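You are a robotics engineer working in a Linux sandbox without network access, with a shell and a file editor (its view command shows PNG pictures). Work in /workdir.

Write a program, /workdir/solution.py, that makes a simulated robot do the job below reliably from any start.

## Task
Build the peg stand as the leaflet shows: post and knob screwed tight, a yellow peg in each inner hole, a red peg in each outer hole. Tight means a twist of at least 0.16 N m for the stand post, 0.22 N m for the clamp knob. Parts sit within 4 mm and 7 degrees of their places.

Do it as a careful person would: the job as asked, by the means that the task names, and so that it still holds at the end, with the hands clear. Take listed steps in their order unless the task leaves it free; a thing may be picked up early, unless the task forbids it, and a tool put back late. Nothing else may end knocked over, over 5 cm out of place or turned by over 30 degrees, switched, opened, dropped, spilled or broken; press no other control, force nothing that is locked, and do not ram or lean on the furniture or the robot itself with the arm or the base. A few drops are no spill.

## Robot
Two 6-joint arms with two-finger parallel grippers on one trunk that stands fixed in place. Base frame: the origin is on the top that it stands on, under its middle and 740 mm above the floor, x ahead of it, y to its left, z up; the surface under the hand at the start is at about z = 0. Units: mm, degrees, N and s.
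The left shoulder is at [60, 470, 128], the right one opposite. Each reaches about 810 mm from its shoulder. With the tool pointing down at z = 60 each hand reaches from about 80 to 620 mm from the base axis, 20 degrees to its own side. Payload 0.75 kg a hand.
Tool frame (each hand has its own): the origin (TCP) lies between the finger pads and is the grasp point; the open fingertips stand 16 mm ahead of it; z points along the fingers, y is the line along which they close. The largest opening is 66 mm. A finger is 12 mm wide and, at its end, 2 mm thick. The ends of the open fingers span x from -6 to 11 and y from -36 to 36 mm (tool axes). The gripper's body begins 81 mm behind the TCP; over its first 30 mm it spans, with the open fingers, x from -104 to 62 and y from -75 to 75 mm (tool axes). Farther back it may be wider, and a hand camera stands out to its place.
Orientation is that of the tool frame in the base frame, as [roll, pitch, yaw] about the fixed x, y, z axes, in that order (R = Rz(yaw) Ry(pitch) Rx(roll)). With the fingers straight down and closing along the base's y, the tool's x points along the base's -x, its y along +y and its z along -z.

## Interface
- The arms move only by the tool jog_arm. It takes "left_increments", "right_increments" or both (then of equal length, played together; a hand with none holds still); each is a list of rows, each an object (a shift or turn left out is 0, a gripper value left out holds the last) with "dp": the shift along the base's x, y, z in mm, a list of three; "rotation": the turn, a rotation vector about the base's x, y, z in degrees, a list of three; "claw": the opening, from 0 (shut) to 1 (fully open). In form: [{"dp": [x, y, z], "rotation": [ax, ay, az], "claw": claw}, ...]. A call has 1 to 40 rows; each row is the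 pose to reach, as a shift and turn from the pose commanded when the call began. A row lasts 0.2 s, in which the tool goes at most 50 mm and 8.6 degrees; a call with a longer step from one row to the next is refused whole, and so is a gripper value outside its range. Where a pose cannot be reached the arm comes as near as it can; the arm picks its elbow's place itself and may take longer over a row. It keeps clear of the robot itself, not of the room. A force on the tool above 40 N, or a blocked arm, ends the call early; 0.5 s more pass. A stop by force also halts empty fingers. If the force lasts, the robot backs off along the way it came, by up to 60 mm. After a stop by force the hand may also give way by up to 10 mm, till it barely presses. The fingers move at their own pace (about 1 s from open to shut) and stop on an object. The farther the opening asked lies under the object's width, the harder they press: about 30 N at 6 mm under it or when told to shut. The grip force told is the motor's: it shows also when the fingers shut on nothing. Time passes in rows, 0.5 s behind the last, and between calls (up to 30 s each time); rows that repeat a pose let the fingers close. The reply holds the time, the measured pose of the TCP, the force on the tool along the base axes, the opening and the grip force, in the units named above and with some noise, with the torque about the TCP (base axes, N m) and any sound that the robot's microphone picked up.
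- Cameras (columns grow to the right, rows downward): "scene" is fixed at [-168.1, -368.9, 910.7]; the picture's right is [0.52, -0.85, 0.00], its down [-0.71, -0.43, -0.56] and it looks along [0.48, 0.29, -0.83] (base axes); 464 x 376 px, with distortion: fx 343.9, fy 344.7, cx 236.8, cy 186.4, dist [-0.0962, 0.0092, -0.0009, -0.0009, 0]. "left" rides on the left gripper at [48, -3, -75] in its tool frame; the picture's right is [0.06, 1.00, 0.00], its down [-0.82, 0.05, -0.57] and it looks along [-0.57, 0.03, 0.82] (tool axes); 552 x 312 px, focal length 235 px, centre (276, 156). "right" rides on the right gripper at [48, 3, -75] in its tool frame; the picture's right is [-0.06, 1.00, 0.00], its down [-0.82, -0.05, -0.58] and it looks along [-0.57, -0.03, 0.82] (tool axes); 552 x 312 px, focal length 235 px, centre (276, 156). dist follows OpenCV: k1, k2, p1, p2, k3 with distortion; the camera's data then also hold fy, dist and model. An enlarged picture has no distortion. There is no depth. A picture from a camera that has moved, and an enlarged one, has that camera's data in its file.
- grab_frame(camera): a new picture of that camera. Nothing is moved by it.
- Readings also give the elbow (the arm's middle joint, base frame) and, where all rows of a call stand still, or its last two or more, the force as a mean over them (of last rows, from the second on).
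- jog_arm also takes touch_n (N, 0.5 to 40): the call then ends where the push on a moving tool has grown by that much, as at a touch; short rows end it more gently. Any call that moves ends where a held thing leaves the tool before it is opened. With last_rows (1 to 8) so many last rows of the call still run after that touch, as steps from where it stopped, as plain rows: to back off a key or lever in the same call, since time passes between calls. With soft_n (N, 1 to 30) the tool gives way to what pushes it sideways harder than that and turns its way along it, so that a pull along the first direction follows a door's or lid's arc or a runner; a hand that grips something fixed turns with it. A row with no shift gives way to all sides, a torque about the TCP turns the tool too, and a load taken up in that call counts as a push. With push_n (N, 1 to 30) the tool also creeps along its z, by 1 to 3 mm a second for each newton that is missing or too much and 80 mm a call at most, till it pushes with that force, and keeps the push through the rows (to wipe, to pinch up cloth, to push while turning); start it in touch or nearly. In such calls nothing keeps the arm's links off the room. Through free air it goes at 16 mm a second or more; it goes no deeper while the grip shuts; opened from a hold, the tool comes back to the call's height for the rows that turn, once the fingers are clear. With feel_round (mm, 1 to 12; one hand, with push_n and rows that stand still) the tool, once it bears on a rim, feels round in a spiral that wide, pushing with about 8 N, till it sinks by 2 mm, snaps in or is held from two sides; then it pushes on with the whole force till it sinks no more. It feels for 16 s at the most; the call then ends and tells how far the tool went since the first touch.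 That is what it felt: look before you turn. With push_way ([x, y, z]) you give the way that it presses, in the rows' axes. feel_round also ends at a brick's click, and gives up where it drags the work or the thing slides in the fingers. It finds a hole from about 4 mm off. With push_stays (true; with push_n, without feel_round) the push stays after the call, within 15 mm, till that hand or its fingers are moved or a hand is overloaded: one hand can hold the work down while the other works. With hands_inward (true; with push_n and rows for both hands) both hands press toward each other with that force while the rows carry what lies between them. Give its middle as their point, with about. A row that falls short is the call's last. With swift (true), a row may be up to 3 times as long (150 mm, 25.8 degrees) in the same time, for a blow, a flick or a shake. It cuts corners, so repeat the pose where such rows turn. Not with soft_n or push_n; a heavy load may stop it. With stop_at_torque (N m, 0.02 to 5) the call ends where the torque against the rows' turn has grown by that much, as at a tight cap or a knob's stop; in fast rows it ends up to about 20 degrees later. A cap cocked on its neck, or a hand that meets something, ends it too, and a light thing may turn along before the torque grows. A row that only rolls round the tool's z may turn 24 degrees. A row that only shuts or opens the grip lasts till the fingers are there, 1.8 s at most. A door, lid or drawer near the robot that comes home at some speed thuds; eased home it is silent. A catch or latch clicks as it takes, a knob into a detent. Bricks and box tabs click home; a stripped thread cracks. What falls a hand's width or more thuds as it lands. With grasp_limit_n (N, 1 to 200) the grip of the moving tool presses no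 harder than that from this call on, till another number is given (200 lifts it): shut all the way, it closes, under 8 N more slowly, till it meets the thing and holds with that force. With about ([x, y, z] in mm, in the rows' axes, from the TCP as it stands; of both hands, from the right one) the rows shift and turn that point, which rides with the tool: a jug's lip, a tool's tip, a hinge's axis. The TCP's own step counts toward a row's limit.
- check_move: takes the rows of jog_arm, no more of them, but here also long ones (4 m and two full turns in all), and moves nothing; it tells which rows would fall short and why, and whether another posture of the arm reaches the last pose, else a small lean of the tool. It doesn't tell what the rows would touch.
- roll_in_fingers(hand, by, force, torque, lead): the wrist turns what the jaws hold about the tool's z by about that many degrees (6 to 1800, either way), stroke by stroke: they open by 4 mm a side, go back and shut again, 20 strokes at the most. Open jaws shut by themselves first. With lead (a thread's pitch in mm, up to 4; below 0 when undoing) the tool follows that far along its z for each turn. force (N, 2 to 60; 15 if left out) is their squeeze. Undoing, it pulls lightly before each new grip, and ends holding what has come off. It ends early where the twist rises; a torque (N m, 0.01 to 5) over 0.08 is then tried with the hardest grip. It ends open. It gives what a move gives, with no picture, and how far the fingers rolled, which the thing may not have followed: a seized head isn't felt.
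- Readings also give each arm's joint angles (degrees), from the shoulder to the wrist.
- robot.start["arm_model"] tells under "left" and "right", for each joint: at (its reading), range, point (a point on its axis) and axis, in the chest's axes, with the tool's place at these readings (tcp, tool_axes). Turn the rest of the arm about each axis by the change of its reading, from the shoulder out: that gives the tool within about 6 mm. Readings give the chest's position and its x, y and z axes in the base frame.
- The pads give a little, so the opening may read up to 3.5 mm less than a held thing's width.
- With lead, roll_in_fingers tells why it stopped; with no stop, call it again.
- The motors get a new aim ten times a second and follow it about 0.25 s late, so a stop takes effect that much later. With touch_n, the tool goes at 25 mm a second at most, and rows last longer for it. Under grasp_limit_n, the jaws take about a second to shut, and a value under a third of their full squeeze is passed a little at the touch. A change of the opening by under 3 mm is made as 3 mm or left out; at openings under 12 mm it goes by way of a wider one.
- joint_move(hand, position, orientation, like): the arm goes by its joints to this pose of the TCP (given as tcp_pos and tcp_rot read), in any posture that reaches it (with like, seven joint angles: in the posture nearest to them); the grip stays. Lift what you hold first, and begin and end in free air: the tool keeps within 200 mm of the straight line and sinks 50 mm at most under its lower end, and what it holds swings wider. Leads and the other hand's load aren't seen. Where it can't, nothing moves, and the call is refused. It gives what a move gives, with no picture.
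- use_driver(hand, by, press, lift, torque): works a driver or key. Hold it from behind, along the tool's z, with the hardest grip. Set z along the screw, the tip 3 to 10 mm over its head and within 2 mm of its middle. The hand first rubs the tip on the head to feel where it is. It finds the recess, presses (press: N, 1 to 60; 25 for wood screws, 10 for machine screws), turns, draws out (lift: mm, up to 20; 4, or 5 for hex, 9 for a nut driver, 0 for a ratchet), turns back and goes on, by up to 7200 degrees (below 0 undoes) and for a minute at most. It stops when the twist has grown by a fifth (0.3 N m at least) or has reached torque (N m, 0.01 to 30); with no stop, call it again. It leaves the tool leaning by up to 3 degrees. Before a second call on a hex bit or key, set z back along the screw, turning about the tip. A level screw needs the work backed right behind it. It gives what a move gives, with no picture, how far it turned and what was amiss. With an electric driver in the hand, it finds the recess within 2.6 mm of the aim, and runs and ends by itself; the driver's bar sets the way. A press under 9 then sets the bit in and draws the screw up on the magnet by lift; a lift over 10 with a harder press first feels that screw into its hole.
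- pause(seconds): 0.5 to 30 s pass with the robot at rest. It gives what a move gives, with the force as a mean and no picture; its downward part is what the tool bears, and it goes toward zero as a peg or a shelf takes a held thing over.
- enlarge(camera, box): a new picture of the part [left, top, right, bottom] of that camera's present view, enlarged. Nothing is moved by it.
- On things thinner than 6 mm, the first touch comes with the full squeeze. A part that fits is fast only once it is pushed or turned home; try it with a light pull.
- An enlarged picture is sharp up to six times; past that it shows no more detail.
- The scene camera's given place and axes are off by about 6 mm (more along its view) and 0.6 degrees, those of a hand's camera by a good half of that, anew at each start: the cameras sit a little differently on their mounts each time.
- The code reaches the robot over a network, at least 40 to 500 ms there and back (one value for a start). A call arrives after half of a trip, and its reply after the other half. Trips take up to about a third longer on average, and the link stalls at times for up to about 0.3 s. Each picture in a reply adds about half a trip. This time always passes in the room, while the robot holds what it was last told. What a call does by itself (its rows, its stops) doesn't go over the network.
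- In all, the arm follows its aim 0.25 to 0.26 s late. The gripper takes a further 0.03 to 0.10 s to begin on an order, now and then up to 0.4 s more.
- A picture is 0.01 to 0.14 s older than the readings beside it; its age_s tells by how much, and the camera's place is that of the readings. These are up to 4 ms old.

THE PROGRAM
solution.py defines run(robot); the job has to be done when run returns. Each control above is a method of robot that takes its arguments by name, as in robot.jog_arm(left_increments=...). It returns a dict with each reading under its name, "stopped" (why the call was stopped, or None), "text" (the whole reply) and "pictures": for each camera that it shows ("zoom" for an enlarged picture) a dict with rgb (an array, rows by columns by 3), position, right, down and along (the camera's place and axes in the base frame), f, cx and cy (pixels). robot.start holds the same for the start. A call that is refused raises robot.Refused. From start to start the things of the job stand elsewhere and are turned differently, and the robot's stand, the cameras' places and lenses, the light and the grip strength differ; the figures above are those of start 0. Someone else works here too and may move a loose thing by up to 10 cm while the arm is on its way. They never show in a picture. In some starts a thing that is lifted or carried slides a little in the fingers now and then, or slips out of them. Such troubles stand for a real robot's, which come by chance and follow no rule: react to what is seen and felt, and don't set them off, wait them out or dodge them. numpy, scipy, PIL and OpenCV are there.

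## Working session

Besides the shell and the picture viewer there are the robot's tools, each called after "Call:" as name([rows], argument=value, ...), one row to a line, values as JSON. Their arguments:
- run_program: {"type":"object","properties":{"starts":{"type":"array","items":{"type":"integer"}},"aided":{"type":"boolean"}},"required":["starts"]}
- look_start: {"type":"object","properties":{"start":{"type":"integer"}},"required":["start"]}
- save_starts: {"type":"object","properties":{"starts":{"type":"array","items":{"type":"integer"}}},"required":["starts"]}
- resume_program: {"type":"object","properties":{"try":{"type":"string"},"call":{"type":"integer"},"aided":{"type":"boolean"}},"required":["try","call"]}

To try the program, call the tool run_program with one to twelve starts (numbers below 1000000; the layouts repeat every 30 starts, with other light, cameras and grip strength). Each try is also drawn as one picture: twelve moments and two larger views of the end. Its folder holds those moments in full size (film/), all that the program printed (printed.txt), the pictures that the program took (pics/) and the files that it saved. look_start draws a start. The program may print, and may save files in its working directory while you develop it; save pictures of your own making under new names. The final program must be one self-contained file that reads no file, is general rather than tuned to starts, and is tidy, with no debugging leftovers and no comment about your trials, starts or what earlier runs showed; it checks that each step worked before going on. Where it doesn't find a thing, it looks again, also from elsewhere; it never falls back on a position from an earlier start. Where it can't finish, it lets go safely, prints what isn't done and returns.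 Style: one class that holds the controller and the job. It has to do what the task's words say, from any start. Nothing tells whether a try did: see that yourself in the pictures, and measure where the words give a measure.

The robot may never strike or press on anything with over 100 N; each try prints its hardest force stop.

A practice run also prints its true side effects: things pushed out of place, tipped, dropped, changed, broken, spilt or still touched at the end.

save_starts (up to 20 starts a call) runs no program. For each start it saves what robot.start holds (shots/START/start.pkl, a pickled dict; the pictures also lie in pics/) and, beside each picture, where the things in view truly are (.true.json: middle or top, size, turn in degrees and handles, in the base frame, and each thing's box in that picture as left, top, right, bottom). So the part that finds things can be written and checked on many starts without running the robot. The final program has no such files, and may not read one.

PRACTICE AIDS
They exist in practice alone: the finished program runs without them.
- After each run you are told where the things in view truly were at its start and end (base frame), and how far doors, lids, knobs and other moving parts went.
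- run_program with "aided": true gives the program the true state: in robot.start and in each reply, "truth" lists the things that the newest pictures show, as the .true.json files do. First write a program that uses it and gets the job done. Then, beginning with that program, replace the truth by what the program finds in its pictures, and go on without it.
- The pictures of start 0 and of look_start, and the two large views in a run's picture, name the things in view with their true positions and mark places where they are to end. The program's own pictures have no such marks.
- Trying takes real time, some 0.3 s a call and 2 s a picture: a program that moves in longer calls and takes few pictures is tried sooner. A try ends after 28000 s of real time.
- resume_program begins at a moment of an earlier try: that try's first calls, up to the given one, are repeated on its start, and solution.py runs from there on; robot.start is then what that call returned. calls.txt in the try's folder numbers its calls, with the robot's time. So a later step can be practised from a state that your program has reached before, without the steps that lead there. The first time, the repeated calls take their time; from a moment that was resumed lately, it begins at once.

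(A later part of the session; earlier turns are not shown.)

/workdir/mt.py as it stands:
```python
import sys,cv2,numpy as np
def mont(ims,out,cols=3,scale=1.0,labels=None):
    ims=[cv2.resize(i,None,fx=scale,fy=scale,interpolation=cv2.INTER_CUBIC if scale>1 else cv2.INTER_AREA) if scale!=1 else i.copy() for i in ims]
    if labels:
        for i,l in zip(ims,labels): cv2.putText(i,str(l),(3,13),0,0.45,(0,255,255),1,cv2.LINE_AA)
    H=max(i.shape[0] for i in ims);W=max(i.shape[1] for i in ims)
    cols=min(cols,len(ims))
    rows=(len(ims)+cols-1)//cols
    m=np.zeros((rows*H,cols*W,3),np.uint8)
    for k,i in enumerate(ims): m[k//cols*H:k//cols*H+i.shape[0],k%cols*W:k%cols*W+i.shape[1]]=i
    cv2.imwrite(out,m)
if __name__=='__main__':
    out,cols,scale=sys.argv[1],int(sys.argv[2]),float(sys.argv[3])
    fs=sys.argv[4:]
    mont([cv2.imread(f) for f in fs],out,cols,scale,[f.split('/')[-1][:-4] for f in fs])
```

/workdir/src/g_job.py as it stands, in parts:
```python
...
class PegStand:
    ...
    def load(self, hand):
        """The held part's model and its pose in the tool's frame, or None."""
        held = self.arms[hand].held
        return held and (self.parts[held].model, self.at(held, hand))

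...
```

```bash
cd /workdir && cat src/k_stand.py
```

```text
    # ------------------------------------------------------------ the foot and the screws

    def touch_foot(self, hand, bearings, force, shift=0 * Z):
        """Sets the shut fingers on the foot's floor, at one of the bearings from its middle, with room to shift."""
        self.park(other_hand(hand))
        axes = pointing(*np.mgrid[0:360:15, 25:56:10].reshape(2, -1) * DEG)
        tips = carry(pose(self.at("foot")[:3, 3]), np.c_[55 * np.cos(bearings), 55 * np.sin(bearings), np.full(len(bearings), 19)])
        tools = np.array([pose(tip - axes @ [2, 0, 16], axes) for tip in tips]).reshape(-1, 4, 4)
        extra = awkwardness(reach(self.arms[hand], shifted(tools, shift))).min(-1) + 3 * tools[:, 2, 2] ** 2 * (norm(shift) == 0)
        stance = self.stances(hand, None, tools, [Record(T=pose(), opening=4)], 30.0, extra).best(0)
        if not stance:
            raise Trouble(f"the {hand} hand cannot get at the foot")
        contact = stance.frame[:3, 3] - self.at("foot")[:3, 3]
        self.set_jaws(hand, 66)
        self.travel(hand, stance.backed)
        self.see_foot(hand, 5)
        self.set_jaws(hand, 3)
        goal = pose(self.at("foot")[:3, 3] + contact, stance.frame[:3, :3])
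        floor = carry(self.at("foot"), carry(inverse(self.at("foot")), carry(goal, [2, 0, 16])) * [1, 1, 0] + 15 * Z)
        goal = pose(floor - goal[:3, :3] @ [2, 0, 16], goal[:3, :3])
        self.glide(hand, shifted(goal, 8 * Z), pace=8)
        self.glide(hand, shifted(goal, -2 * Z), pace=2.5, push=-force * Z)

    def see_foot(self, hand, doubt_):
        self.steady()
        loosen(self.world, "foot", spread((doubt_, doubt_, doubt_ / 6), (doubt_ / 6, doubt_ / 6, 0)))
        if self.look(hand, "foot")["foot"] < FITS:
            self.lose_foot()

    def lose_foot(self):
        """Seeks the foot anew, with all that stands on it."""
        stand = {name: self.parts.pop(name) for name in self.family("foot")}
        seated, self.seated, before = self.seated, {}, where(self.world, "foot", "mat")
        self.floor = 330.0 if seated else 0.0
        try:
            self.seek("foot", before[:2, 3])
            self.parts["foot"].T = self.parts["foot"].T @ spin(Z, bearing(before[:3, 0]) - bearing(self.parts["foot"].T[:3, 0]))
        finally:
            self.parts, self.seated, self.floor = {**stand, **self.parts}, seated, 0.0
        raise Trouble("the foot was not where it had been")

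    def in_the_way(self, sites):
        """For each loose part, whether the foot would meet it on its way to each of the sites (in the mat's frame)."""
        here, meets = self.at("foot", "mat")[:3, 3], {}
        for name in self.parts.keys() - self.family("foot"):
            points = carry(self.at(name, "mat"), self.parts[name].model.skin[::4])
            distances = distance_to_way(points, here, sites[:, None]).min(1)
            meets[name] = distances < min(FOOT_RADIUS + 8, distance_to_way(points, here, here).min() - 1)
        return meets

    def site(self, hand, distance):
        """The place on the mat to which the foot should go to be within a distance of a shoulder."""
        here = self.at("foot", "mat")[:3, 3]
        sites = np.array([(x, y, MAT_TOP) for x in range(-120, -39, 8) for y in range(-76, 109, 4)])
        own, other = (np.linalg.norm((carry(self.mat, sites) - SHOULDER[h])[:, :2], axis=1) for h in (hand, other_hand(hand)))
        cost = ((own - distance).clip(0) / 10) ** 2 + other / 200 + np.linalg.norm(sites - here, axis=1) / 300
        return sites[np.argmin(cost + ((-85 - sites[:, 0]).clip(0) / 30) ** 2 + 0.6 * sum(self.in_the_way(sites).values()))]

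    def stands_near(self, hand, distance):
        here, goal = self.at("foot", "mat")[:3, 3], self.site(hand, distance)
        near = norm((self.at("foot")[:3, 3] - SHOULDER[hand])[:2]) < distance + 10 and here[0] > -130
        return near or norm((goal - here)[:2]) < 10

    def slide_stand(self, hand, distance):
        """Clears the way, and draws the foot by its rim to within a distance of a shoulder."""
        site = self.site(hand, distance)
        goal = carry(self.mat, site)
        way = (goal - self.at("foot")[:3, 3]) * [1, 1, 0]
        for name, meets in sorted(self.in_the_way(site[None]).items()):
            if meets[0]:
                stance = self.any_pick(name)
                self.pick(name, stance)
                return self.put_aside(stance.hand)
        self.touch_foot(hand, bearing(way) + np.array([0, -12, 12]) * DEG, 5, way)
        height = self.at(hand)[2, 3]
        for _ in range(6):
            way = (goal - self.at("foot")[:3, 3]) * [1, 1, 0]
            if norm(way) < 6:
                break
            step = unit(way) * min(norm(way), 45)
            self.glide(hand, shifted(self.at(hand), step + min(0, height - self.at(hand)[2, 3]) * Z), pace=5, push=-5 * Z + 5 * unit(way))
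            self.parts["foot"].T = shifted(self.parts["foot"].T, 0.8 * step @ self.mat[:3, :3])
            self.see_foot(hand, 3 + norm(step) / 6)
        self.glide(hand, shifted(self.at(hand), -4 * unit(way) + 25 * Z), pace=6)
        self.glide(hand, self.at(hand) @ pose(-30 * Z))
        self.set_jaws(hand, 66)
        self.see_foot(hand, 4)

    def put_aside(self, hand):
        stance = next(self.setdowns(hand), None)
        if stance is None:
            raise Trouble(f"no room to put the {self.arms[hand].held} down")
        self.put_down(stance)

    def twist(self, hand):
        """The torque (N m) that the tool exerts about its own axis, less the last joint's friction."""
        return abs(self.arms[hand].torque @ self.arms[hand].told[:3, 2]) - ROLL_FRICTION

    def over_head(self, hand, name, above):
        """The tool's pose, rolled as it is, along a screw's axis and so far above its head."""
        R = self.at(hand)[:3, :3]
        return pose(carry(self.at(name), (SCREWS[name].height + above) * Z), shortest_turn(R[:, 2], -self.at("foot")[:3, 2]) @ R)

    def stroke(self, hand, name):
        """Takes a screw's head lightly and turns it once as far as the wrist goes; tells whether it is tight."""
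        arm, spec = self.arms[hand], SCREWS[name]
        loosen(self.world, name, spread(0.5, (0.3, 0.3, 0)))
        self.look(hand, name)
        self.settle(hand, self.over_head(hand, name, 0), 0.9, 3)
        self.set_jaws(hand, 0, 12)
        if abs(arm.opening + 1 - spec.width) > 3.5:
            raise Trouble(f"the {name} is not rightly between the fingers")
        start = arm.q[5]
        snug = self.roll(hand, STROKE / 2 - start, 15 * DEG, push=-3 * Z, stop_at_torque=0.12)["stopped"]
        self.parts[name].T = self.parts[name].T @ pose((start - arm.q[5]) / (2 * math.pi) * spec.pitch * Z)
        if not snug:
            return False
        self.set_jaws(hand, 0)
        twists = [0.0]
        while max(twists) < 1.5 * spec.twist and len(twists) < 12 and arm.q[5] < 163 * DEG:
            self.roll(hand, 6 * DEG, 2 * DEG, push=-3 * Z)
            twists.append(self.twist(hand))
        return max(twists) > (1.5 if len(twists) < 12 else 1.2) * spec.twist

    def screw(self, name):
        """Screws a part down from above, stroke by stroke, while the other hand holds the foot."""
        hand, helper, wide = "left", "right", SCREWS[name].width + 14
        self.touch_foot(helper, bearing(SHOULDER[helper] - self.at("foot")[:3, 3]) + np.array([-30, 0, 30]) * DEG, 20)
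        try:
            self.set_jaws(hand, wide)
            self.steady()
            centre = carry(self.at(name), (SCREWS[name].height + 50) * Z)
            leaning = pose(centre, pointing(bearing(centre - SHOULDER[hand]), np.arange(0, 25, 8) * DEG))
            start = next((q for q in reach(self.arms[hand], leaning)[:, 0] if awkwardness(q) < 2), None)
            if start is None:
                raise Trouble(f"the {name} is out of reach")
            self.travel(hand, np.r_[start[:5], -STROKE / 2])
            self.look(hand, name)
            self.glide(hand, self.over_head(hand, name, 20))
            for _ in range(SCREWS[name].strokes):
                if self.stroke(hand, name):
                    self.tight.add(name)
                    break
                self.set_jaws(hand, wide)
                self.roll(hand, -STROKE / 2 - self.arms[hand].q[5], 22 * DEG)
        finally:
            self.set_jaws(hand, wide)
            self.glide(hand, shifted(self.at(hand), 25 * Z), pace=6)
            self.glide(helper, shifted(self.at(helper), 20 * Z), pace=6)
            self.glide(helper, self.at(helper) @ pose(-35 * Z))
        self.park(hand)
        self.watch(helper, carry(self.at(name), SEATS[name].pivot))
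        self.check_seat(helper, name)
        if name not in self.tight:
            del self.seated[name]
            raise Trouble(f"the {name} does not get tight")

    # ------------------------------------------------------------ the job

    def next_step(self):
        """The first thing that is still to be done, in the leaflet's order, as a function; or None."""
        for name in PARTS:
            if name not in self.parts:
                return functools.partial(self.seek, name, self.lost.get(name, (0, 0)))
        holding = next((hand for hand in HANDS if self.arms[hand].held), None)
        for kind in SEATS:
            loose = any(PARTS[name] == kind and name not in self.seated for name in PARTS)
            if not loose and (kind not in SCREWS or kind in self.tight):
                continue
            if holding:
                fitting = PARTS[self.arms[holding].held] == kind
                return functools.partial(self.fit_part, kind) if fitting else functools.partial(self.put_aside, holding)
            side = SIDES[SEATS[kind].on == "arm"]
            if not self.stands_near(*side):
                return functools.partial(self.slide_stand, *side)
            return functools.partial(self.fit_part if loose else self.screw, kind)
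        return None

    def recover(self):
        """Takes the hands out of close quarters after a step has failed."""
        for hand, arm in self.arms.items():
            if arm.held:
                self.set_jaws(hand, 0)
                if arm.opening < 6:
                    with contextlib.suppress(Trouble):
                        self.lose(arm.held)
            if self.room(hand, arm.q, self.obstacles(hand), load=self.load(hand)) < 12:
                with contextlib.suppress(Trouble):
                    self.glide(hand, shifted(self.at(hand), 30 * Z) if arm.held else self.at(hand) @ pose(-40 * Z), pace=8)

    def work(self):
        """Does step after step, and gives up only after many of them have failed."""
        failures, step = 0, self.survey
        while step and failures < MOST_FAILURES:
            try:
                step()
            except (Trouble, self.robot.Refused) as trouble:
                print(f"Trying again: {trouble}.")
                failures += 1
                self.recover()
            step = self.next_step()
        for hand in HANDS:
            with contextlib.suppress(Trouble, self.robot.Refused):
                if self.arms[hand].held:
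                    self.put_aside(hand)
                self.park(hand)
        undone = [f"{name} not in its place" for name in PARTS if name != "foot" and name not in self.seated]
        undone += [f"{name} not tight" for name in SCREWS if name not in self.tight]
        print("Not done: " + ", ".join(undone) if undone else "The peg stand is built.")


def run(robot):
    PegStand(robot).work()
```

```bash
cd /workdir && cat src/f_find.py; cat devjob.py lib.py lg ed.py
```

```text
# ---------------------------------------------------------------- finding things in pictures

def grid_on(view, frame, half, step):
    """The pixels of a grid of points in the x-y plane of a frame that is given in the camera's."""
    x, y = np.meshgrid(*(np.arange(-h, h + 0.1, step) for h in half), indexing="ij")
    return project(view, carry(frame, np.stack([x, y, 0 * x], -1)))


def fill_outline(image, points, value=1.0):
    cv2.fillConvexPoly(image, cv2.convexHull((points * 8).round().astype(np.int32)), value, cv2.LINE_8, 3)


def local_contrast(image, valid, radius):
    """An image less its mean round each point, taken over the valid points only."""
    blur = functools.partial(cv2.GaussianBlur, ksize=(0, 0), sigmaX=radius)
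    return (image - blur(image * valid) / (blur(valid) + 1e-4)) * valid


def find_mat(view, C, guess, reach, turns):
    """The pose, near the guess, at which the mat's outline and fittings best match the greenness of a picture."""
    green = np.log((view.rgb[..., 1] + 20) / (view.rgb[..., 0] + 20))
    step, half, best = 5.0, MAT_SIZE + 40, (-np.inf, guess)
    for yaw in turns:
        M = guess @ spin(Z, yaw)
        pixels = grid_on(view, inverse(C) @ shifted(M, MAT_TOP * Z), half + reach, step)
        valid = ((pixels > 0) & (pixels < view.size - 1)).all(-1) * (sample(view.rgb, pixels).max(-1) > 45).astype(np.float32)
        seen = local_contrast(sample(green, pixels), valid, 5).clip(-0.1, 0.1)
        eye = carry(inverse(M), C[:3, 3])
        expected = np.zeros((2 * half / step).astype(int) + 1, np.float32)
        for model in (MAT, *RAILS, *RACKS):
            cast = eye + (model.corners - eye) * (MAT_TOP - eye[2]) / (model.corners[:, 2:] - eye[2])
            fill_outline(expected, (cast[:, 1::-1] + half[::-1]) / step, 1.0 if model is MAT else -0.5)
        score = cv2.matchTemplate(seen, local_contrast(expected, np.ones_like(expected), 5), cv2.TM_CCORR)
        cell = np.unravel_index(score.argmax(), score.shape)
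        if score[cell] > best[0]:
            best = score[cell], M @ pose([*(np.array(cell) * step - reach), 0])
    return best[1]


STEP, FIELD = 3.0, np.array([390.0, 600.0])  # the grid on which parts are sought, in the mat's frame
COLOURS = ("white", "green", "red", "yellow")
COLOUR = {"foot": "green", "post": "white", "hub": "green", "knob": "green", "red": "red", "yellow": "yellow", "arm": "white"}
LYING, OVER = hinge(Y, 90 * DEG), hinge(X, 180 * DEG)
# The ways in which each part can rest: its axes, the height at which its outline is, and its period in degrees.
RESTS = {"foot": [(EYE, 24, 1)], "post": [(LYING, 21, 360), (EYE, 207, 1)],
         "hub": [(EYE, 24, 90), (OVER, 34, 90), (LYING @ hinge(Z, 45 * DEG), 34, 360)],
         "knob": [(EYE, 16, 1), (OVER, 26, 1), (hinge(Y, 115 * DEG), 26, 360)],
         "arm": [(hinge(X, k * DEG), 28, 360) for k in (0, 45, 90, 180, -90, -45)],
         **{colour: [(EYE, 76, 1), (hinge(Y, 85 * DEG), 17, 360)] for colour in ("red", "yellow")}}


def colour_maps(view):
    """How strongly (0 to 1) each pixel has each of the parts' colours, and which pixels show the table's top."""
    free = np.ones(view.rgb.shape[:2], np.float32)
    for model, place in [(LEAFLET, pose()), *(screen[1:] for screen in view.robot)]:
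        for solid in model.solids:
            seen = carry(inverse(view.pose) @ place, solid)
            if (seen[:, 2] > 20).sum() > 2:
                fill_outline(free, project(view, np.maximum(seen, [-np.inf, -np.inf, 5])), 0.0)
    free = cv2.erode(free, np.ones((7, 7)), borderValue=0)
    logs = np.log(view.rgb + 12)
    on_mat = grid_on(view, inverse(view.pose) @ pose(MAT_TOP * Z), MAT_SIZE, 10.0)
    on_mat = sample(logs, on_mat)[sample(free, on_mat) > 0.9]
    plain = np.median(on_mat, 0) if len(on_mat) > 100 else np.median(logs[free > 0], 0) - [0.6, 0.35, 0.25]
    r, g, b = np.moveaxis(logs - plain, -1, 0)
    maps = (b + 0.4) / 1.4, (g - np.maximum(r, b) - 0.06) / 0.2, (r - g - 0.75) / 0.35, (g + r / 2 - b - 0.6) / 0.7
    view.colours, view.free = dict(zip(COLOURS, np.float32(maps).clip(0, 1))), free


def mosaic(views, colour, level, known):
    """A colour's contrast as seen from above on a level, with the known parts left out."""
    total, weight = 0, 1e-4
    x, y = np.meshgrid(*(np.arange(-h, h + 0.1, STEP, np.float32) for h in FIELD), indexing="ij")
    for view in views:
        pixels = grid_on(view, inverse(view.pose) @ pose(level * Z), FIELD, STEP)
        ex, ey, ez = view.pose[:3, 3] - level * Z
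        free = view.free.copy()
        for model, T in known:
            for solid in model.solids:
                fill_outline(free, project(view, carry(inverse(view.pose) @ T, solid)), 0.0)
        share = sample(cv2.erode(free, np.ones((5, 5))), pixels) * (ez ** 2 / (ez ** 2 + (x - ex) ** 2 + (y - ey) ** 2)) ** 3
        total, weight = total + share * sample(view.colours[colour], pixels), weight + share
    valid = np.float32(weight > 2e-3)
    return local_contrast(np.float32(total / weight), valid, 25) * (1.6 if colour == "white" else 1.0)


@functools.lru_cache(maxsize=None)
def templates(kind, rest):
    """For one way of lying: the part's turns, and for each what its outline from above adds and takes."""
    R, _, period = RESTS[kind][rest]
    wide = body([solid for solid in SHAPES[kind].solids if np.ptp(solid, axis=0)[:2].max() > 8])
    size, found = 2 * int(np.linalg.norm((wide.corners - wide.middle) @ R[:2].T, axis=1).max() / STEP) + 9, []
    for yaw in np.arange(0, period, min(15, 450 / wide.radius)) * DEG:
        T = pose(R=hinge(Z, yaw) @ R) @ pose(-wide.middle)
        inside = np.zeros((size, size), np.float32)
        for solid in wide.solids:
            fill_outline(inside, carry(T, solid)[:, 1::-1] / STEP + size // 2)
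        inside = cv2.erode(inside, np.ones((2, 2)))
        band = cv2.dilate(inside, np.ones((7, 7))) - cv2.dilate(inside, np.ones((3, 3)))
        found.append((T, inside / inside.sum() - band / band.sum()))
    return found


def height_under(points, supports):
    """The height of the highest of the supports, or else of the table, under each point."""
    eye, heights = np.r_[points.mean(0)[:2], 2e4], np.zeros(len(points))
    for model, T in supports:
        share = ray_entry(model.planes, carry(inverse(T), eye), carry(inverse(T), points * [1, 1, 0]))
        heights = np.maximum(heights, eye[2] * (1 - share))
    return heights


def lay_down(model, T, known):
    """The pose in which a part comes to rest when it is let down from T."""
    middle, points = carry(T, model.middle), carry(T, model.skin)
    supports = [(m, pose()) for m in (MAT, *RAILS)] + [other for other in known if 0 < height_under(middle[None], [other]) < 60]
    slopes = np.c_[np.ones(len(points)), points[:, :2] - middle[:2]]
    rise, dx, dy = linprog([1, 0, 0], -slopes, points[:, 2] - height_under(points, supports),
                           bounds=[(None, None), *[(-0.25, 0.25)] * 2]).x
    return pose(middle + rise * Z, turn([dy, -dx, 0])) @ pose(-middle) @ T


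def test_pose(views, kind, T, sd, known):
    """Fits a part to the pictures from a guess of its pose, and marks the fit from 0 to 1."""
    model, world, sights = SHAPES[kind], Record(nodes={}, cov=np.zeros((0, 0))), []
    part = put(world, "part", None, T, np.zeros(6), model)
    loosen(world, "part", sd)
    for i, stored in enumerate(views):
        view = Record(**{**vars(stored), "camera": i, "screens": stored.robot + [(None, *other) for other in known]})
        put(world, i, None, view.pose, spread(1.0, 0.05))
        sight = sighting(view, "part", model)
        find_edges(world, sight, None, {})
        if sight.edges is not None and sight.edges.share > 0.25:
            sights.append(sight)
    sights = sorted(sights, key=lambda s: -len(s.edges.points) * s.edges.share)[:5]
    delta, cov, surprise = fit(world, sights, least=0.3)
    absorb(world, delta, cov)
    fitting, count, coloured, outer = 0.0, 15, 0, 8
    for edges, view in [(s.edges, s.view) for s in sights if s.edges is not None]:
        aside = edges.normals * (1.5 + 1.5 * edges.scale[:, None])
        inside, outside = (sample(view.colours[COLOUR[kind]], (edges.pixels + s * aside)[:, None]) for s in (-1, 1))
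        fitting, count = fitting + edges.trust.sum(), count + len(edges.trust)
        coloured, outer = coloured + ((inside - outside)[edges.outer] > 0.08).sum(), outer + edges.outer.sum()
    return Record(mark=min(fitting / count - surprise / 1000, coloured / outer + 0.1), T=part.T, cov=world.cov[part.at, part.at])


def find_part(views, kind, known, least):
    """The best fit (in the mat's frame) of one more part of a kind beside the known ones, or None."""
    model, guesses = SHAPES[kind], []
    alike = [other for other in known if (other[0].tint == model.tint).all()]
    known = known + [(m, pose()) for m in (*RAILS, *RACKS, LEAFLET)]
    maps = {level: mosaic(views, COLOUR[kind], level, alike) for _, level, _ in RESTS[kind]}
    for rest, (_, level, _) in enumerate(RESTS[kind]):
        for T, template in templates(kind, rest):
            score = cv2.filter2D(maps[level], -1, template, borderType=cv2.BORDER_CONSTANT)
            for _ in range(3):
                cell = np.unravel_index(score.argmax(), score.shape)
                place = np.r_[np.array(cell) * STEP - FIELD, 0]
                guesses.append(Record(score=score[cell], rest=rest, T=shifted(T, place), place=place, upright=level > 50))
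                cv2.circle(score, (int(cell[1]), int(cell[0])), 8, -1.0, -1)
    guesses = sorted((g for g in guesses if g.score > 0.12), key=lambda g: -g.score)
    for _ in range(6):
        if not guesses:
            break
        first, tried, fits = guesses[0], [], []
        for g in [g for g in guesses if norm(g.place - first.place) < 25 and g.score > 0.9 * first.score - 0.12]:
            if all(g.rest != other.rest or gap_between(g.T, other.T)[1] > 100 * DEG for other in tried):
                tried.append(g)
                T = shifted(g.T, (MAT_TOP - carry(g.T, model.corners)[:, 2].min()) * Z) if g.upright else lay_down(model, g.T, known)
                fits.append(test_pose(views, kind, T, spread((5, 5, 1), 0.7) if g.upright else spread((4, 4, 5), (5, 5, 4)), known))
        best = max(fits, key=lambda found: found.mark)
        if best.mark > least:
            return best
        guesses = [g for g in guesses if norm(g.place - first.place) >= 25]
    return None
"""development wrapper: logging and checkpoints"""
from lib import *
import traceback
np.set_printoptions(linewidth=200,suppress=True,precision=1)
KIND={'weighted foot':'foot','arm hub':'hub','clamp knob':'knob','red hanging peg':'red','yellow hanging peg':'yellow','peg arm':'arm','stand post':'post'}
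class Tap:
    def __init__(s,robot,n=0): s.r=robot; s.n=n; s.start=robot.start; s.Refused=robot.Refused; s.t=0; s.truth=robot.start.get('truth'); s.last=None; pickle.dump(robot.start,open('start.pkl','wb')) if not hasattr(robot,'replay') else 0
    def __getattr__(s,name):
        if name.startswith('__'): raise AttributeError(name)
        def f(**k):
            s.n+=1
            try: r=getattr(s.r,name)(**k)
            except s.Refused as e: note('REFUSED',name,e); raise
            s.t=r.get('time_s',s.t); s.truth=r.get('truth',s.truth); s.last=r
            if name!='enlarge':
                with open('calls.pkl','ab') as fh: pickle.dump((s.n,name,k,{a:b for a,b in r.items() if a not in('text','pictures','truth')}),fh)
            extra=[l for l in r['text'].split('\n') if not l.startswith(('stops so far','left_','right_','time_s','chest','left joints','right joints')) and name!='enlarge']
            if extra or r.get('stopped'): note('  <%s>'%name,r.get('stopped'),' | '.join(extra)[:300])
            return r
        return f
CUR=[None]; LOG=[]
def note(*a):
    if not LOG: LOG.append(open('log.txt','a'))
    t=CUR[0]; print('[%d %.0fs]'%(t.n,t.t) if t else '',*[round(x,2) if isinstance(x,float) else x for x in a],file=LOG[0],flush=True)
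import lib; lib.note=note
def pr(T): return '%s %s'%(T[:3,3],Rotation.from_matrix(T[:3,:3]).as_euler('xyz',degrees=True))
def restore(s,f):
    s.__dict__.update(pickle.load(open(f,'rb')))
    for n,p in s.world.nodes.items():
        if n in PARTS: p.model=SHAPES[PARTS[n]]
class Dev(PegStand):
    def __init__(s,robot,state=None):
        tap=CUR[0]=Tap(robot)
        if state:
            restore(s,state); tap.n=s.n; s.robot=tap; getattr(lib,'upgrade',lambda s:0)(s); s.read(robot.start)
        else: super().__init__(tap)
    def save(s,tag):
        s.n=s.robot.n; d={k:v for k,v in s.__dict__.items() if k!='robot' and not callable(v)}
        pickle.dump(d,open(f'ck_{tag}.pkl','wb')); note('checkpoint',tag,'call',s.n)
    def match(s,view,*a,**k):
        r=super().match(view,*a,**k); im=draw(view,None)
        os.makedirs('o',exist_ok=True)
        for x in view.sights: draw(view,x.edges,im)
        cv2.imwrite('o/%04d.jpg'%s.robot.n,im,[1,85])
        note('  see',view.camera[0],'f%d'%view.f,'chi %.0f'%view.surprise,' '.join('%s:%.0f'%(x.name.replace(' fingers','F').replace(' ','').replace('yellow','y').replace('red','r'),100*x.quality) for x in view.sights if x.edges.share>0.2 and x.name!='mat'),'mat',[int(100*x.quality) for x in view.sights if x.name=='mat' and len(x.edges.points)>25])
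        return r
    def terr(s,n):
        """estimate less truth"""
        if n not in s.parts: return ''
        c=carry(s.at(n),s.parts[n].model.middle); tr=[t for t in s.robot.truth or [] if KIND.get(t['name'])==PARTS[n]]
        if not tr: return '%s at %s'%(n,c)
        t=min(tr,key=lambda t:norm(t['centre']-c))
        return '%s true %s tilt %s yaw %.0f err %s dtilt %.1f'%(n,np.array(t['centre']),t['tilt'],t['yaw'],c-t['centre'],angle_between(s.at(n)[:3,2],Z)/DEG-t['tilt'])
    def est(s,n):
        T=s.at(n); return '%s mid %s z %s yaw %.1f'%(n,carry(T,s.parts[n].model.middle),T[:3,2]/DEG,bearing(T[:3,0])/DEG)
    def err(s,h,T):
        A=s.at(h); return '%s %s'%(A[:3,3]-T[:3,3],turn_vector(A@inverse(T))/DEG)
    def F(s,h): return 'F %s M %s'%(s.arms[h].force,(s.arms[h].torque*100))
    def lead(s,h,path,push=None,**k):
        a=s.arms[h]; before=(a.q.copy(),a.lag.copy(),a.touching,a.drag.copy()); r=super().lead(h,path,push,**k)
        with open('leads.pkl','ab') as fh: pickle.dump((s.robot.n,h,before,np.array(path),push,a.q.copy(),bool(r['stopped']),a.held),fh)
        return r
    def glide(s,h,goal,*a,**k):
        d=goal[:3,3]-s.at(h)[:3,3]; r=super().glide(h,goal,*a,**k); note('   glide',h[0],d,'err',s.err(h,goal),'F',s.arms[h].force,'push' if 'push' in k else ''); return r
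    def roll(s,h,*a,**k):
        r=super().roll(h,*a,**k); note('   roll',h[0],'%.0f'%(s.arms[h].q[5]/DEG),'twist %.2f'%s.twist(h),'F',s.arms[h].force,'open',s.arms[h].opening); return r
    def set_jaws(s,h,o,*a):
        r=super().set_jaws(h,o,*a); note('   jaws',h[0],o,'->',s.arms[h].opening,r[h+'_gripper_force']); return r
    def travel(s,h,g):
        n=s.robot.n; t=time.process_time(); super().travel(h,g); note('   travel',h[0],traceback.extract_stack()[-2].name,g/DEG,'calls',s.robot.n-n,'miss %.1f'%sweep(g-s.arms[h].q),'cpu %.1f'%(time.process_time()-t))
    def look(s,h,n,*a):
        r=super().look(h,n,*a); note('    ',s.terr(n)); return r
    def see_stand(s,h,p):
        r=super().see_stand(h,p); n=s.arms[other_hand(h)].held or list(s.seated)[-1]; note('    ',s.terr(n))
        so=getattr(s,'socket',None)
        if so and so.on in s.parts and n in s.parts:
            T=inverse(so.T)@s.at(n,so.on); tip=SEATS[PARTS[n]].tip
            note('    ',s.terr(so.on),'| tip',carry(T,tip)-tip,'lean',T[:2,2]/DEG,'sd',np.sqrt(np.diag(doubt(s.world,n,so.on,tip))[:3]))
        return r
    def pick(s,n,st):
        note('PICK',n,st.hand,'cost %.1f'%st.cost,'w',st.hold.width,'T',st.hold.T[:3,3],'tilt %.0f'%(st.hold.tilt/DEG)); super().pick(n,st); note('  picked, slip',s.err(st.hand,s.at(n)@st.hold.T))
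    def insert(s,st,so):
        s.socket=so; note('INSERT',s.arms[st.hand].held,st.hand,so.on,so.index,'cost %.1f'%st.cost); super().insert(st,so)
    def put_down(s,st): note('PUT DOWN',st.hand,pr(inverse(s.mat)@st.frame)); super().put_down(st)
    def next_step(s):
        s.steps=getattr(s,'steps',0)+1; s.save('%02d'%s.steps); st=super().next_step()
        if st: note('STEP',st.func.__name__,st.args)
        if getattr(s,'fails',0)>=getattr(lib,'STOP_FAILS',99) or (st and getattr(lib,'STOP_AT',None) in [(st.func.__name__,st.args[0])]): raise Stop
        return st
    def recover(s):
        e=sys.exc_info()[1]; s.fails=getattr(s,'fails',0)+1
        note('TROUBLE',e,[f.name for f in traceback.extract_tb(e.__traceback__)][1:]); super().recover()
class Stop(BaseException): pass
def go(robot,state=None):
    j=Dev(robot,state)
    if state: j.survey=lambda:0; j.fails=0
    try: j.work()
    except Stop: print('stopped')
    except Exception: note('CRASH',traceback.format_exc()); print('CRASH',traceback.format_exc()[-400:])
import glob,pickle,json,sys,os,time
_src=''.join(open(_f).read() for _f in sorted(glob.glob('/workdir/src/[a-z]_*.py')))
try:
    if open('/workdir/whole.py').read()!=_src: raise OSError
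except OSError: open('/workdir/whole.py','w').write(_src)
exec(compile(_src,'/workdir/whole.py','exec'))
from mt import mont
def draw(view,edges,im=None,col=None,k=1):
    if im is None: im=cv2.resize(np.clip(view.rgb,0,255).astype(np.uint8)[...,::-1],None,fx=k,fy=k,interpolation=cv2.INTER_CUBIC).copy()
    if edges is None: return im
    tr=getattr(edges,'trust',np.ones(len(edges.pixels)))
    for p,t in zip(edges.pixels,tr):
        c=col or ((255,0,255) if t>0.5 else (0,0,255))
        cv2.circle(im,tuple((((p+0.5)*k-0.5)*8).round().astype(int)),6,c,-1,cv2.LINE_AA,3)
    return im
#!/bin/bash
# lg run from to [width]
awk -v a=$2 -v b=$3 '{n=substr($1,2)+0; if(n>=a&&n<=b) print}' /workdir/runs/$1/log.txt | grep -v checkpoint | sed -E 's/(left|right)F:[0-9]+ ?//g; s/ +/ /g; s/\[ /[/g; s/ \]/]/g' | cut -c1-${4:-170}
def sub(f,a,b,n=1):
    f='/workdir/src/'+f if not f.startswith(('/','.')) else f
    s=open(f).read(); assert s.count(a)>=1,(f,a); assert n==0 or s.count(a)==1,('many',f,a); open(f,'w').write(s.replace(a,b))
def cut(f,a,b,new):
    """replace from the start of a up to (not including) b; b None = to the end"""
    f='/workdir/src/'+f if not f.startswith(('/','.')) else f
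    s=open(f).read(); i=s.index(a); j=len(s) if b is None else s.index(b,i+1); open(f,'w').write(s[:i]+new+s[j:])
```

```bash
cd /workdir && ls runs/027_start61 | head -30; ls runs/027_start61/o | head -3; cat replay.py t13.py; nproc; df -h . | tail -1
```

```text
calls.pkl
calls.txt
ck_01.pkl
ck_02.pkl
ck_03.pkl
ck_04.pkl
ck_05.pkl
film.png
leads.pkl
log.txt
o
printed.txt
solution.py
0006.jpg
0007.jpg
0009.jpg
"""offline replay of a run's readings and pictures through the present code"""
from devjob import *
import devjob
from PIL import Image
def loadall(f):
    out=[]
    with open(f,'rb') as fh:
        while True:
            try: out.append(pickle.load(fh))
            except EOFError: return out
class End(BaseException): pass
class Replay:
    replay=True
    class Refused(Exception): pass
    def __init__(s,folder):
        st=int(folder.split('start')[1].strip('/')); f=folder+'/start.pkl'
        s.start=pickle.load(open(f if os.path.exists(f) else f'/workdir/shots/{st}/start.pkl','rb'))
        s.calls={c[0]:c for c in loadall(folder+'/calls.pkl')}; s.pics=sorted(glob.glob(folder+'/pics/*_zoom.png'),key=lambda f:int(os.path.basename(f).split('_')[0]))
        s.n=min(s.calls)-1 if min(s.calls)>3 else 0; s.last=s.start; s.job=None
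    def step(s):
        if s.n+1 in s.calls: s.n+=1; s.last={**s.calls[s.n][3],'text':''}
        if s.job: s.job.robot.n=s.n
        return s.last
    def jog_arm(s,**k): return s.step()
    joint_move=pause=jog_arm
    def enlarge(s,**k):
        while s.n+1 in s.calls: s.job.read(s.step())
        if not s.pics: raise End
        s.n+=1; s.job.robot.n=s.n; f=s.pics.pop(0); p=json.load(open(f[:-3]+'json')); p['rgb']=np.array(Image.open(f).convert('RGB'))
        return {'pictures':{'zoom':p},'text':'','time_s':s.last['time_s']}
class Again(Dev):
    def travel(s,h,goal):
        r=s.robot.r
        while r.n+1 in r.calls:
            c=r.calls[r.n+1]; k=c[2]; mine=k.get('hand')==h or (h+'_increments' in k and 'claw' not in k[h+'_increments'][0])
            if not mine: break
            s.read(r.step())
            if np.abs(s.arms[h].q-goal).max()<2*DEG: break
def again(folder,state=None,cls=Again):
    folder=os.path.abspath(folder); d='/tmp/re/'+os.path.basename(folder); os.system(f'rm -rf {d}; mkdir -p {d}'); os.chdir(d); LOG.clear()
    r=Replay(folder); j=cls(r,state); r.job=j; return j
from lib import *
import re
def raw(run,call):
    calls=[int(l.split()[0].strip('.:')) for l in open(f'runs/{run}/calls.txt') if 'enlarge' in l]
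    fs=sorted(glob.glob(f'runs/{run}/pics/*_zoom.png'),key=lambda f:int(os.path.basename(f).split('_')[0]))
    return fs[calls.index(call)]
if __name__=='__main__':
    ims=[]
    for r,c in (('027_start64',63),('027_start61',111),('027_start64',112),('027_start61',88)):
        im=cv2.imread(raw(r,c)); im=(255*(im/255.)**0.6).astype(np.uint8); ims.append(cv2.resize(im,None,fx=1.6,fy=1.6,interpolation=cv2.INTER_CUBIC))
    cv2.imwrite('v/m.png',np.vstack([np.hstack(ims[:2]),np.hstack(ims[2:])]))
2
/dev/vda        252G  2.6G   79G   4% /
```

```bash
cd /workdir && ls runs/027_start61/pics 2>/dev/null | wc -l; for s in 72 77 82; do echo == $s; grep -E "STEP|TROUBLE|PICK|INSERT|PUT DOWN|CRASH" runs/027_start$s/log.txt | cut -c1-170; done
```

```text
0
== 72
[27 48s] STEP slide_stand ('left', 438)
[27 48s] PICK arm 3 left cost 0.0 w 27 T [45.  0.  1.] tilt 0
[36 84s] PUT DOWN left [105.  228.5  38.8] [  0.    8.6 -90. ]
[42 100s] STEP slide_stand ('left', 438)
[54 125s] TROUBLE the foot was not where it had been ['slide_stand', 'see_foot', 'lose_foot']
[54 125s] STEP slide_stand ('left', 438)
[74 158s] STEP fit_part ('post',)
[74 158s] PICK post left cost 0.4 w 22 T [ -7.   0. 105.] tilt 90
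[89 184s] INSERT post left foot 0 cost 0.0
[109 216s] STEP screw ('post',)
[135 263s] TROUBLE row 1 steps farther than a row can; nothing moved ['screw', 'glide', 'glide', 'follow', 'lead', 'lead', 'f', 'call', '_answer']
[137 267s] STEP screw ('post',)
[156 301s] TROUBLE row 1 steps farther than a row can; nothing moved ['screw', 'glide', 'glide', 'follow', 'lead', 'lead', 'f', 'call', '_answer']
[158 306s] STEP screw ('post',)
== 77
[27 39s] STEP slide_stand ('left', 438)
[37 77s] TROUBLE the foot was not where it had been ['slide_stand', 'see_foot', 'lose_foot']
[37 77s] STEP fit_part ('post',)
[37 77s] PICK post right cost 0.0 w 22 T [ -7.   0. 135.] tilt 90
[48 97s] INSERT post right foot 0 cost 0.0
[98 161s] TROUBLE the post does not go in ['fit_part', 'insert', 'insert']
[99 162s] STEP fit_part ('post',)
[99 162s] INSERT post right foot 0 cost 0.0
[145 221s] TROUBLE the post does not go in ['fit_part', 'insert', 'insert']
[147 223s] STEP fit_part ('post',)
== 82
[27 41s] STEP slide_stand ('left', 438)
[27 41s] PICK arm 2 left cost 0.1 w 27 T [89.  0.  1.] tilt 0
[30 68s] TROUBLE the arm 2 lies otherwise than planned ['slide_stand', 'pick', 'pick']
[30 68s] STEP slide_stand ('left', 438)
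[30 68s] PICK arm 2 left cost 0.1 w 27 T [ 84.5   0.  -11.4] tilt 140
[35 79s] TROUBLE the arm 2 lies otherwise than planned ['slide_stand', 'pick', 'pick']
[35 79s] STEP slide_stand ('left', 438)
[35 79s] PICK arm 2 left cost 0.0 w 27 T [89.  0.  1.] tilt 0
[46 98s] PUT DOWN left [136.8 190.   38.8] [   0.     8.6 -120. ]
[53 114s] STEP slide_stand ('left', 438)
[53 114s] PICK hub left cost 0.0 w 17 T [-21.   0.  20.] tilt 0
[63 128s] PUT DOWN left [105.  315.    7.5] [ 0.  0. 90.]
[69 139s] STEP slide_stand ('left', 438)
[80 161s] TROUBLE the foot was not where it had been ['slide_stand', 'see_foot', 'lose_foot']
[80 161s] STEP slide_stand ('left', 438)
```

```bash
cd /workdir && grep -n "INSERT" runs/027_start61/log.txt; ./lg 027_start61 85 135 190
```

```text
84:[66 139s] INSERT post right foot 0 cost 0.0
[85 172s] glide r [1.5 -0.5 -0.8] err [0.6 -0.6 0.2] [0.1 -0.3 0.] F [-0.4 -0.2 -0.1] 
[86 173s] glide r [-0.6 0.6 -0.2] err [0.5 -0.5 -1.] [-0.1 0.4 -0.2] F [-1.4 -3.4 -3.8] 
[87 174s] glide r [-0.5 0.5 1.] err [-1.6 1.1 1.2] [0.2 -0.1 0.4] F [-1.9 -3.7 -0.5] 
[88 174s] see l f478 chi 1 foot:70 post:81 mat [75]
[88 174s] post true [261. 76. 178.] tilt 1 yaw -124 err [-0.9 1.1 0.4] dtilt -0.6
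[88 174s] foot true [262. 75. 28.] tilt 0 yaw -126 err [-0.4 1.5 -1.2] dtilt 0.3 | tip [-1.6 1.6 22.3] lean [0.1 -0.2] sd [0.8 0.2 0.4]
[89 176s] glide r [1.4 -1.4 -4.6] err [1. -0.6 -1.6] [-0.2 0.3 -0.4] F [0. 1.1 3.1] 
[90 177s] glide r [-1. 0.6 1.6] err [-0.5 1.1 1.2] [0. -0.2 0.2] F [-0.6 -1.7 -4.6] 
[91 178s] glide r [0.5 -1.1 -1.2] err [-0.2 0.3 2.] [0.7 0.1 0.1] F [0.6 2.4 0.8] 
[92 179s] glide r [0.2 -0.3 -2.] err [-0. -0.5 -2.3] [-0.6 0. -0.2] F [1.7 5.7 -4.4] 
[93 180s] glide r [0. 0.5 2.3] err [0.7 0.7 0.5] [-0. 0.2 -0.2] F [-1.5 -2.5 -1.2] 
[94 182s] glide r [-0.7 -0.6 -14.7] err [0.1 -0.1 1.8] [-0.1 -0.6 -0.] F [0.9 0.7 4.3] push
[95 182s] see l f478 chi 0 foot:70 post:82 mat [73]
[95 182s] post true [262. 75. 161.] tilt 0 yaw -124 err [-0.4 0.8 0.3] dtilt 0.8
[95 182s] foot true [262. 75. 28.] tilt 0 yaw -126 err [-0.6 1.4 -1.3] dtilt 0.3 | tip [1.8 0.3 5.3] lean [-0.7 -0.1] sd [0.8 0.3 0.6]
[96 184s] jaws r 38.0 -> 37.7 0.0
[97 186s] glide r [-17.7 -52.1 -1.] err [0.2 -0.4 -0.3] [0.2 -0.3 0.3] F [1. 5.8 -5.] 
[98 186s] see l f493 chi 0 foot:73 post:82 mat [73]
[98 186s] post true [262. 75. 161.] tilt 0 yaw -124 err [-0.3 1. -0.] dtilt 0.5
[98 186s] foot true [262. 75. 28.] tilt 0 yaw -126 err [-0.7 1.4 -1.2] dtilt 0.2 | tip [1.3 0.2 4.9] lean [-0.4 -0.] sd [1.1 0.2 0.7]
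[98 186s] STEP screw ('post',)
[100 196s] travel l park [9.7 -23.1 99.4 -3. 103.8 10.9] calls 2 miss 3.7 cpu 0.1
[101 197s] jaws r 66 -> 65.5 0.0
[110 211s] travel r touch_foot [45.9 45.1 67.3 53.2 87.4 -120.6] calls 9 miss 4.6 cpu 0.3
[111 211s] see r f374 chi 12 foot:64 post:82 arm1:81 arm2:77 mat [69, 70]
[111 211s] foot true [262. 75. 28.] tilt 0 yaw -126 err [0.5 1.4 -1.3] dtilt 0.6
[112 214s] jaws r 3 -> 2.6 0.0
[113 216s] glide r [-36.1 21.6 -26.4] err [-1.5 -0.7 -0.6] [-0.3 0.2 0.1] F [0.8 0.5 2.6] 
[114 217s] glide r [1.5 0.7 -9.4] err [3.1 2.7 5.4] [0.8 -0.4 -0.4] F [-2.1 -2.8 20.4] push
[115 219s] jaws l 46.0 -> 46.0 0.0
[117 226s] travel l screw [-62.1 21.2 46.9 -3. 111.1 -150.] calls 2 miss 5.4 cpu 0.1
[118 226s] see l f495 chi 10 foot:77 post:76 arm1:88 arm2:88 mat [86, 87, 87]
[118 226s] post true [262. 75. 161.] tilt 0 yaw -124 err [-0.4 -0.1 0.2] dtilt 0.3
[119 228s] glide l [-0.7 2.4 -33.] err [0.6 0. -1.9] [0.4 0.1 -0.1] F [6. -10.8 5.6] 
[120 228s] see l f328 chi 6 foot:84 post:70 arm1:88 arm2:88 mat [87, 88, 86]
[120 228s] post true [262. 75. 161.] tilt 0 yaw -124 err [-0.5 -0.2 0.3] dtilt 0.2
[121 230s] glide l [0.2 0.8 -19.1] err [-0.5 0.7 -0.7] [0.2 0.4 -0.2] F [5.1 -11.6 4.8] 
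[122 230s] glide l [0.5 -0.7 0.7] err [1.1 0.5 0.2] [-0.3 -0.3 -0.1] F [2.7 -5.2 -0.1] 
[123 232s] glide l [-1.1 -0.5 -0.2] err [-1.3 -1.9 2.5] [-0.4 -0.4 -0.2] F [-3.2 9.4 -6.8] 
[124 234s] jaws l 0 -> 30.9 9.7
[125 234s] REFUSED jog_arm row 1 steps farther than a row can; nothing moved
[126 235s] jaws l 46.0 -> 46.0 0.1
[127 235s] REFUSED jog_arm row 1 steps farther than a row can; nothing moved
[127 235s] TROUBLE row 1 steps farther than a row can; nothing moved ['screw', 'glide', 'glide', 'follow', 'lead', 'lead', 'f', 'call', '_answer']
[128 238s] glide l [-0.3 -0.1 40.] err [-1.5 -0.5 -26.2] [-0. 0. 0.] F [-5.3 10.3 -5.3] 
[129 240s] glide r [28.1 -16.9 22.9] err [1.6 -2.4 -0.9] [-0.5 -0. -0.3] F [0.7 0.9 -4.7] 
[129 240s] STEP screw ('post',)
```

```bash
cd /workdir && cat solution.py; cat t16.py; ls runs/028_start60 runs/029_start61
```

```text
import sys; sys.path.insert(0,'/workdir')
from lib import *
class J(PegStand):
    exact=False
    def read(s,r):
        keep={h:a.touching for h,a in s.arms.items()}
        if s.exact:
            for a in s.arms.values(): a.touching=True
        super().read(r)
        for h,a in s.arms.items(): a.touching=keep[h]
        return r
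    def fine(s,h,goal,rows,hold,wrist):
        a=s.arms[h]; q,_=edge_toward(a,goal,a.q); d=q-a.q
        start=joint_command(h,a.q,a.lag); R=[]; f=friction(h,q)*[1,1,1,*wrist]
        lag=np.where(np.abs(d)>0.05*DEG,np.sign(d)*f,a.lag.clip(-.6*f,.6*f))
        for i in range(rows+hold):
            k=min(1,(i+1)/rows); T=joint_command(h,a.q+k*d,a.lag+k*(lag-a.lag))
            R.append({"dp":(T[:3,3]-start[:3,3]).tolist(),"rotation":(turn_vector(T@inverse(start))/DEG).tolist()})
        a.lag=lag+d; s.read(s.robot.jog_arm(**{h+'_increments':R}))
def run(robot):
    j=J(robot); h='right'; a=j.arms[h]; out=[]; rng=np.random.default_rng(1)
    for q in ([45,10,105,0,-45,0],[50,5,80,20,70,20]):
        j.exact=False; j.swing(h,np.array(q)*DEG); T0=j.at(h)
        for name,exact,rows,hold,wrist in (('now',0,0,0,0),('slow',0,6,0,(1,1,1)),('exact1',1,1,0,(1,1,1)),('exact6',1,6,0,(1,1,1)),('exact3h',1,3,2,(1,1,1))):
            j.exact=False; j.glide(h,shifted(T0,[15,15,15])); j.glide(h,T0,5); j.exact=exact
            for i in range(16):
                goal=shifted(T0,rng.uniform(-1.5,1.5,3)); q0=a.q.copy(); qg=edge_toward(a,goal,a.q)[0]
                j.fine(h,goal,rows,hold,wrist) if rows else j.glide(h,goal)
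                out.append((q[0],name,j.at(h)[:3,3]-goal[:3,3],(qg-q0)/DEG,(a.q-qg)/DEG,a.lag/DEG))
    pickle.dump(out,open('out.pkl','wb'))
from replay import *
np.set_printoptions(precision=2,linewidth=220,floatmode='fixed',sign=' ')
for r in ['027_start61','027_start64']:
  C=loadall(f'runs/{r}/calls.pkl'); prev=None; k0=0
  for n,name,k,rep in C:
    for h in HANDS:
        R=k.get(h+'_increments')
        if R and 'dp' not in R[-1] and k0<9:
            k0+=1; print(n,h[0],np.array(rep[h+'_tcp_pos'])-prev[h+'_tcp_pos'],np.delete(np.array(rep[h+'_joint angles'])-prev[h+'_joint angles'],2))
    prev=rep
A=pickle.load(open('v/A.pkl','rb'))
S=[x for x in A if (np.abs(x.moved[:3])>0.15).all() and (np.sign(x.last[:3])==np.sign(x.moved[:3])).all() and 0<x.rows<8 and abs(x.q[4])>.5]
V=[]
for x in S:
    e=(x.lag-np.sign(x.moved)*x.f*[.85,1,1,.3,.6,.8])*DEG; T,p,a=chain(x.h,x.q)
    V.append(np.r_[np.cross(a,T[:3,3]-p).T@e,a.T@e/DEG, np.cross(a,p[3]-p)[:3].T@e[:3]])
V=np.array(V); print(len(V),'tcp pos, rot, wrist pos sd',V.std(0))
runs/028_start60:
calls.txt
film.png
out.pkl
printed.txt
solution.py

runs/029_start61:
calls.txt
film.png
printed.txt
solution.py
```

```bash
cd /workdir && cat runs/028_start60/solution.py; python - <<'E'
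import pickle,numpy as np
np.set_printoptions(precision=2,linewidth=200,suppress=True)
o=pickle.load(open('runs/028_start60/out.pkl','rb')); print(len(o)); print(o[0])
E
```

```text
import sys; sys.path.insert(0,'/workdir')
from lib import *
def run(robot):
    j=PegStand(robot); h='right'; a=j.arms[h]; out=[]
    j.swing(h,np.array([20,0,100,0,-45,0])*DEG); j.swing(h,np.array([45,10,105,0,-45,0])*DEG)
    def rec(tag,r): j.read(r); out.append((tag,a.q/DEG,a.told.copy(),r['time_s']))
    def jog(tag,dps,**k): rec(tag,robot.jog_arm(right_increments=[{'dp':list(map(float,d))} for d in dps],**k))
    for i in range(3): rec('pause',robot.pause(seconds=1))
    for i in range(8): jog('zero',[0*Z])
    v=np.array([-4,4,-6.])
    for name,n,hold in (('one',1,0),('six',6,0),('hold',3,4)):
        for i in range(8):
            for s in (1,-1):
                jog(name+str(s),[s*v*min(1,(k+1)/n) for k in range(n+hold)])
                if i>=4: rec(name+str(s)+'p',robot.pause(seconds=1))
    for i in range(14): jog('creep',[unit(v)*0.4])
    for i in range(14): jog('back',[-unit(v)*0.4])
    pickle.dump(out,open('out.pkl','wb'))
111
('pause', array([ 45.32,  10.03, 105.08,   0.32, -45.43,   0.52]), array([[  0.24,  -0.71,   0.66, 461.3 ],
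       [  0.26,   0.7 ,   0.66, -65.3 ],
       [ -0.94,   0.01,   0.35, 355.  ],
       [  0.  ,   0.  ,   0.  ,   1.  ]]), 10.9)
```

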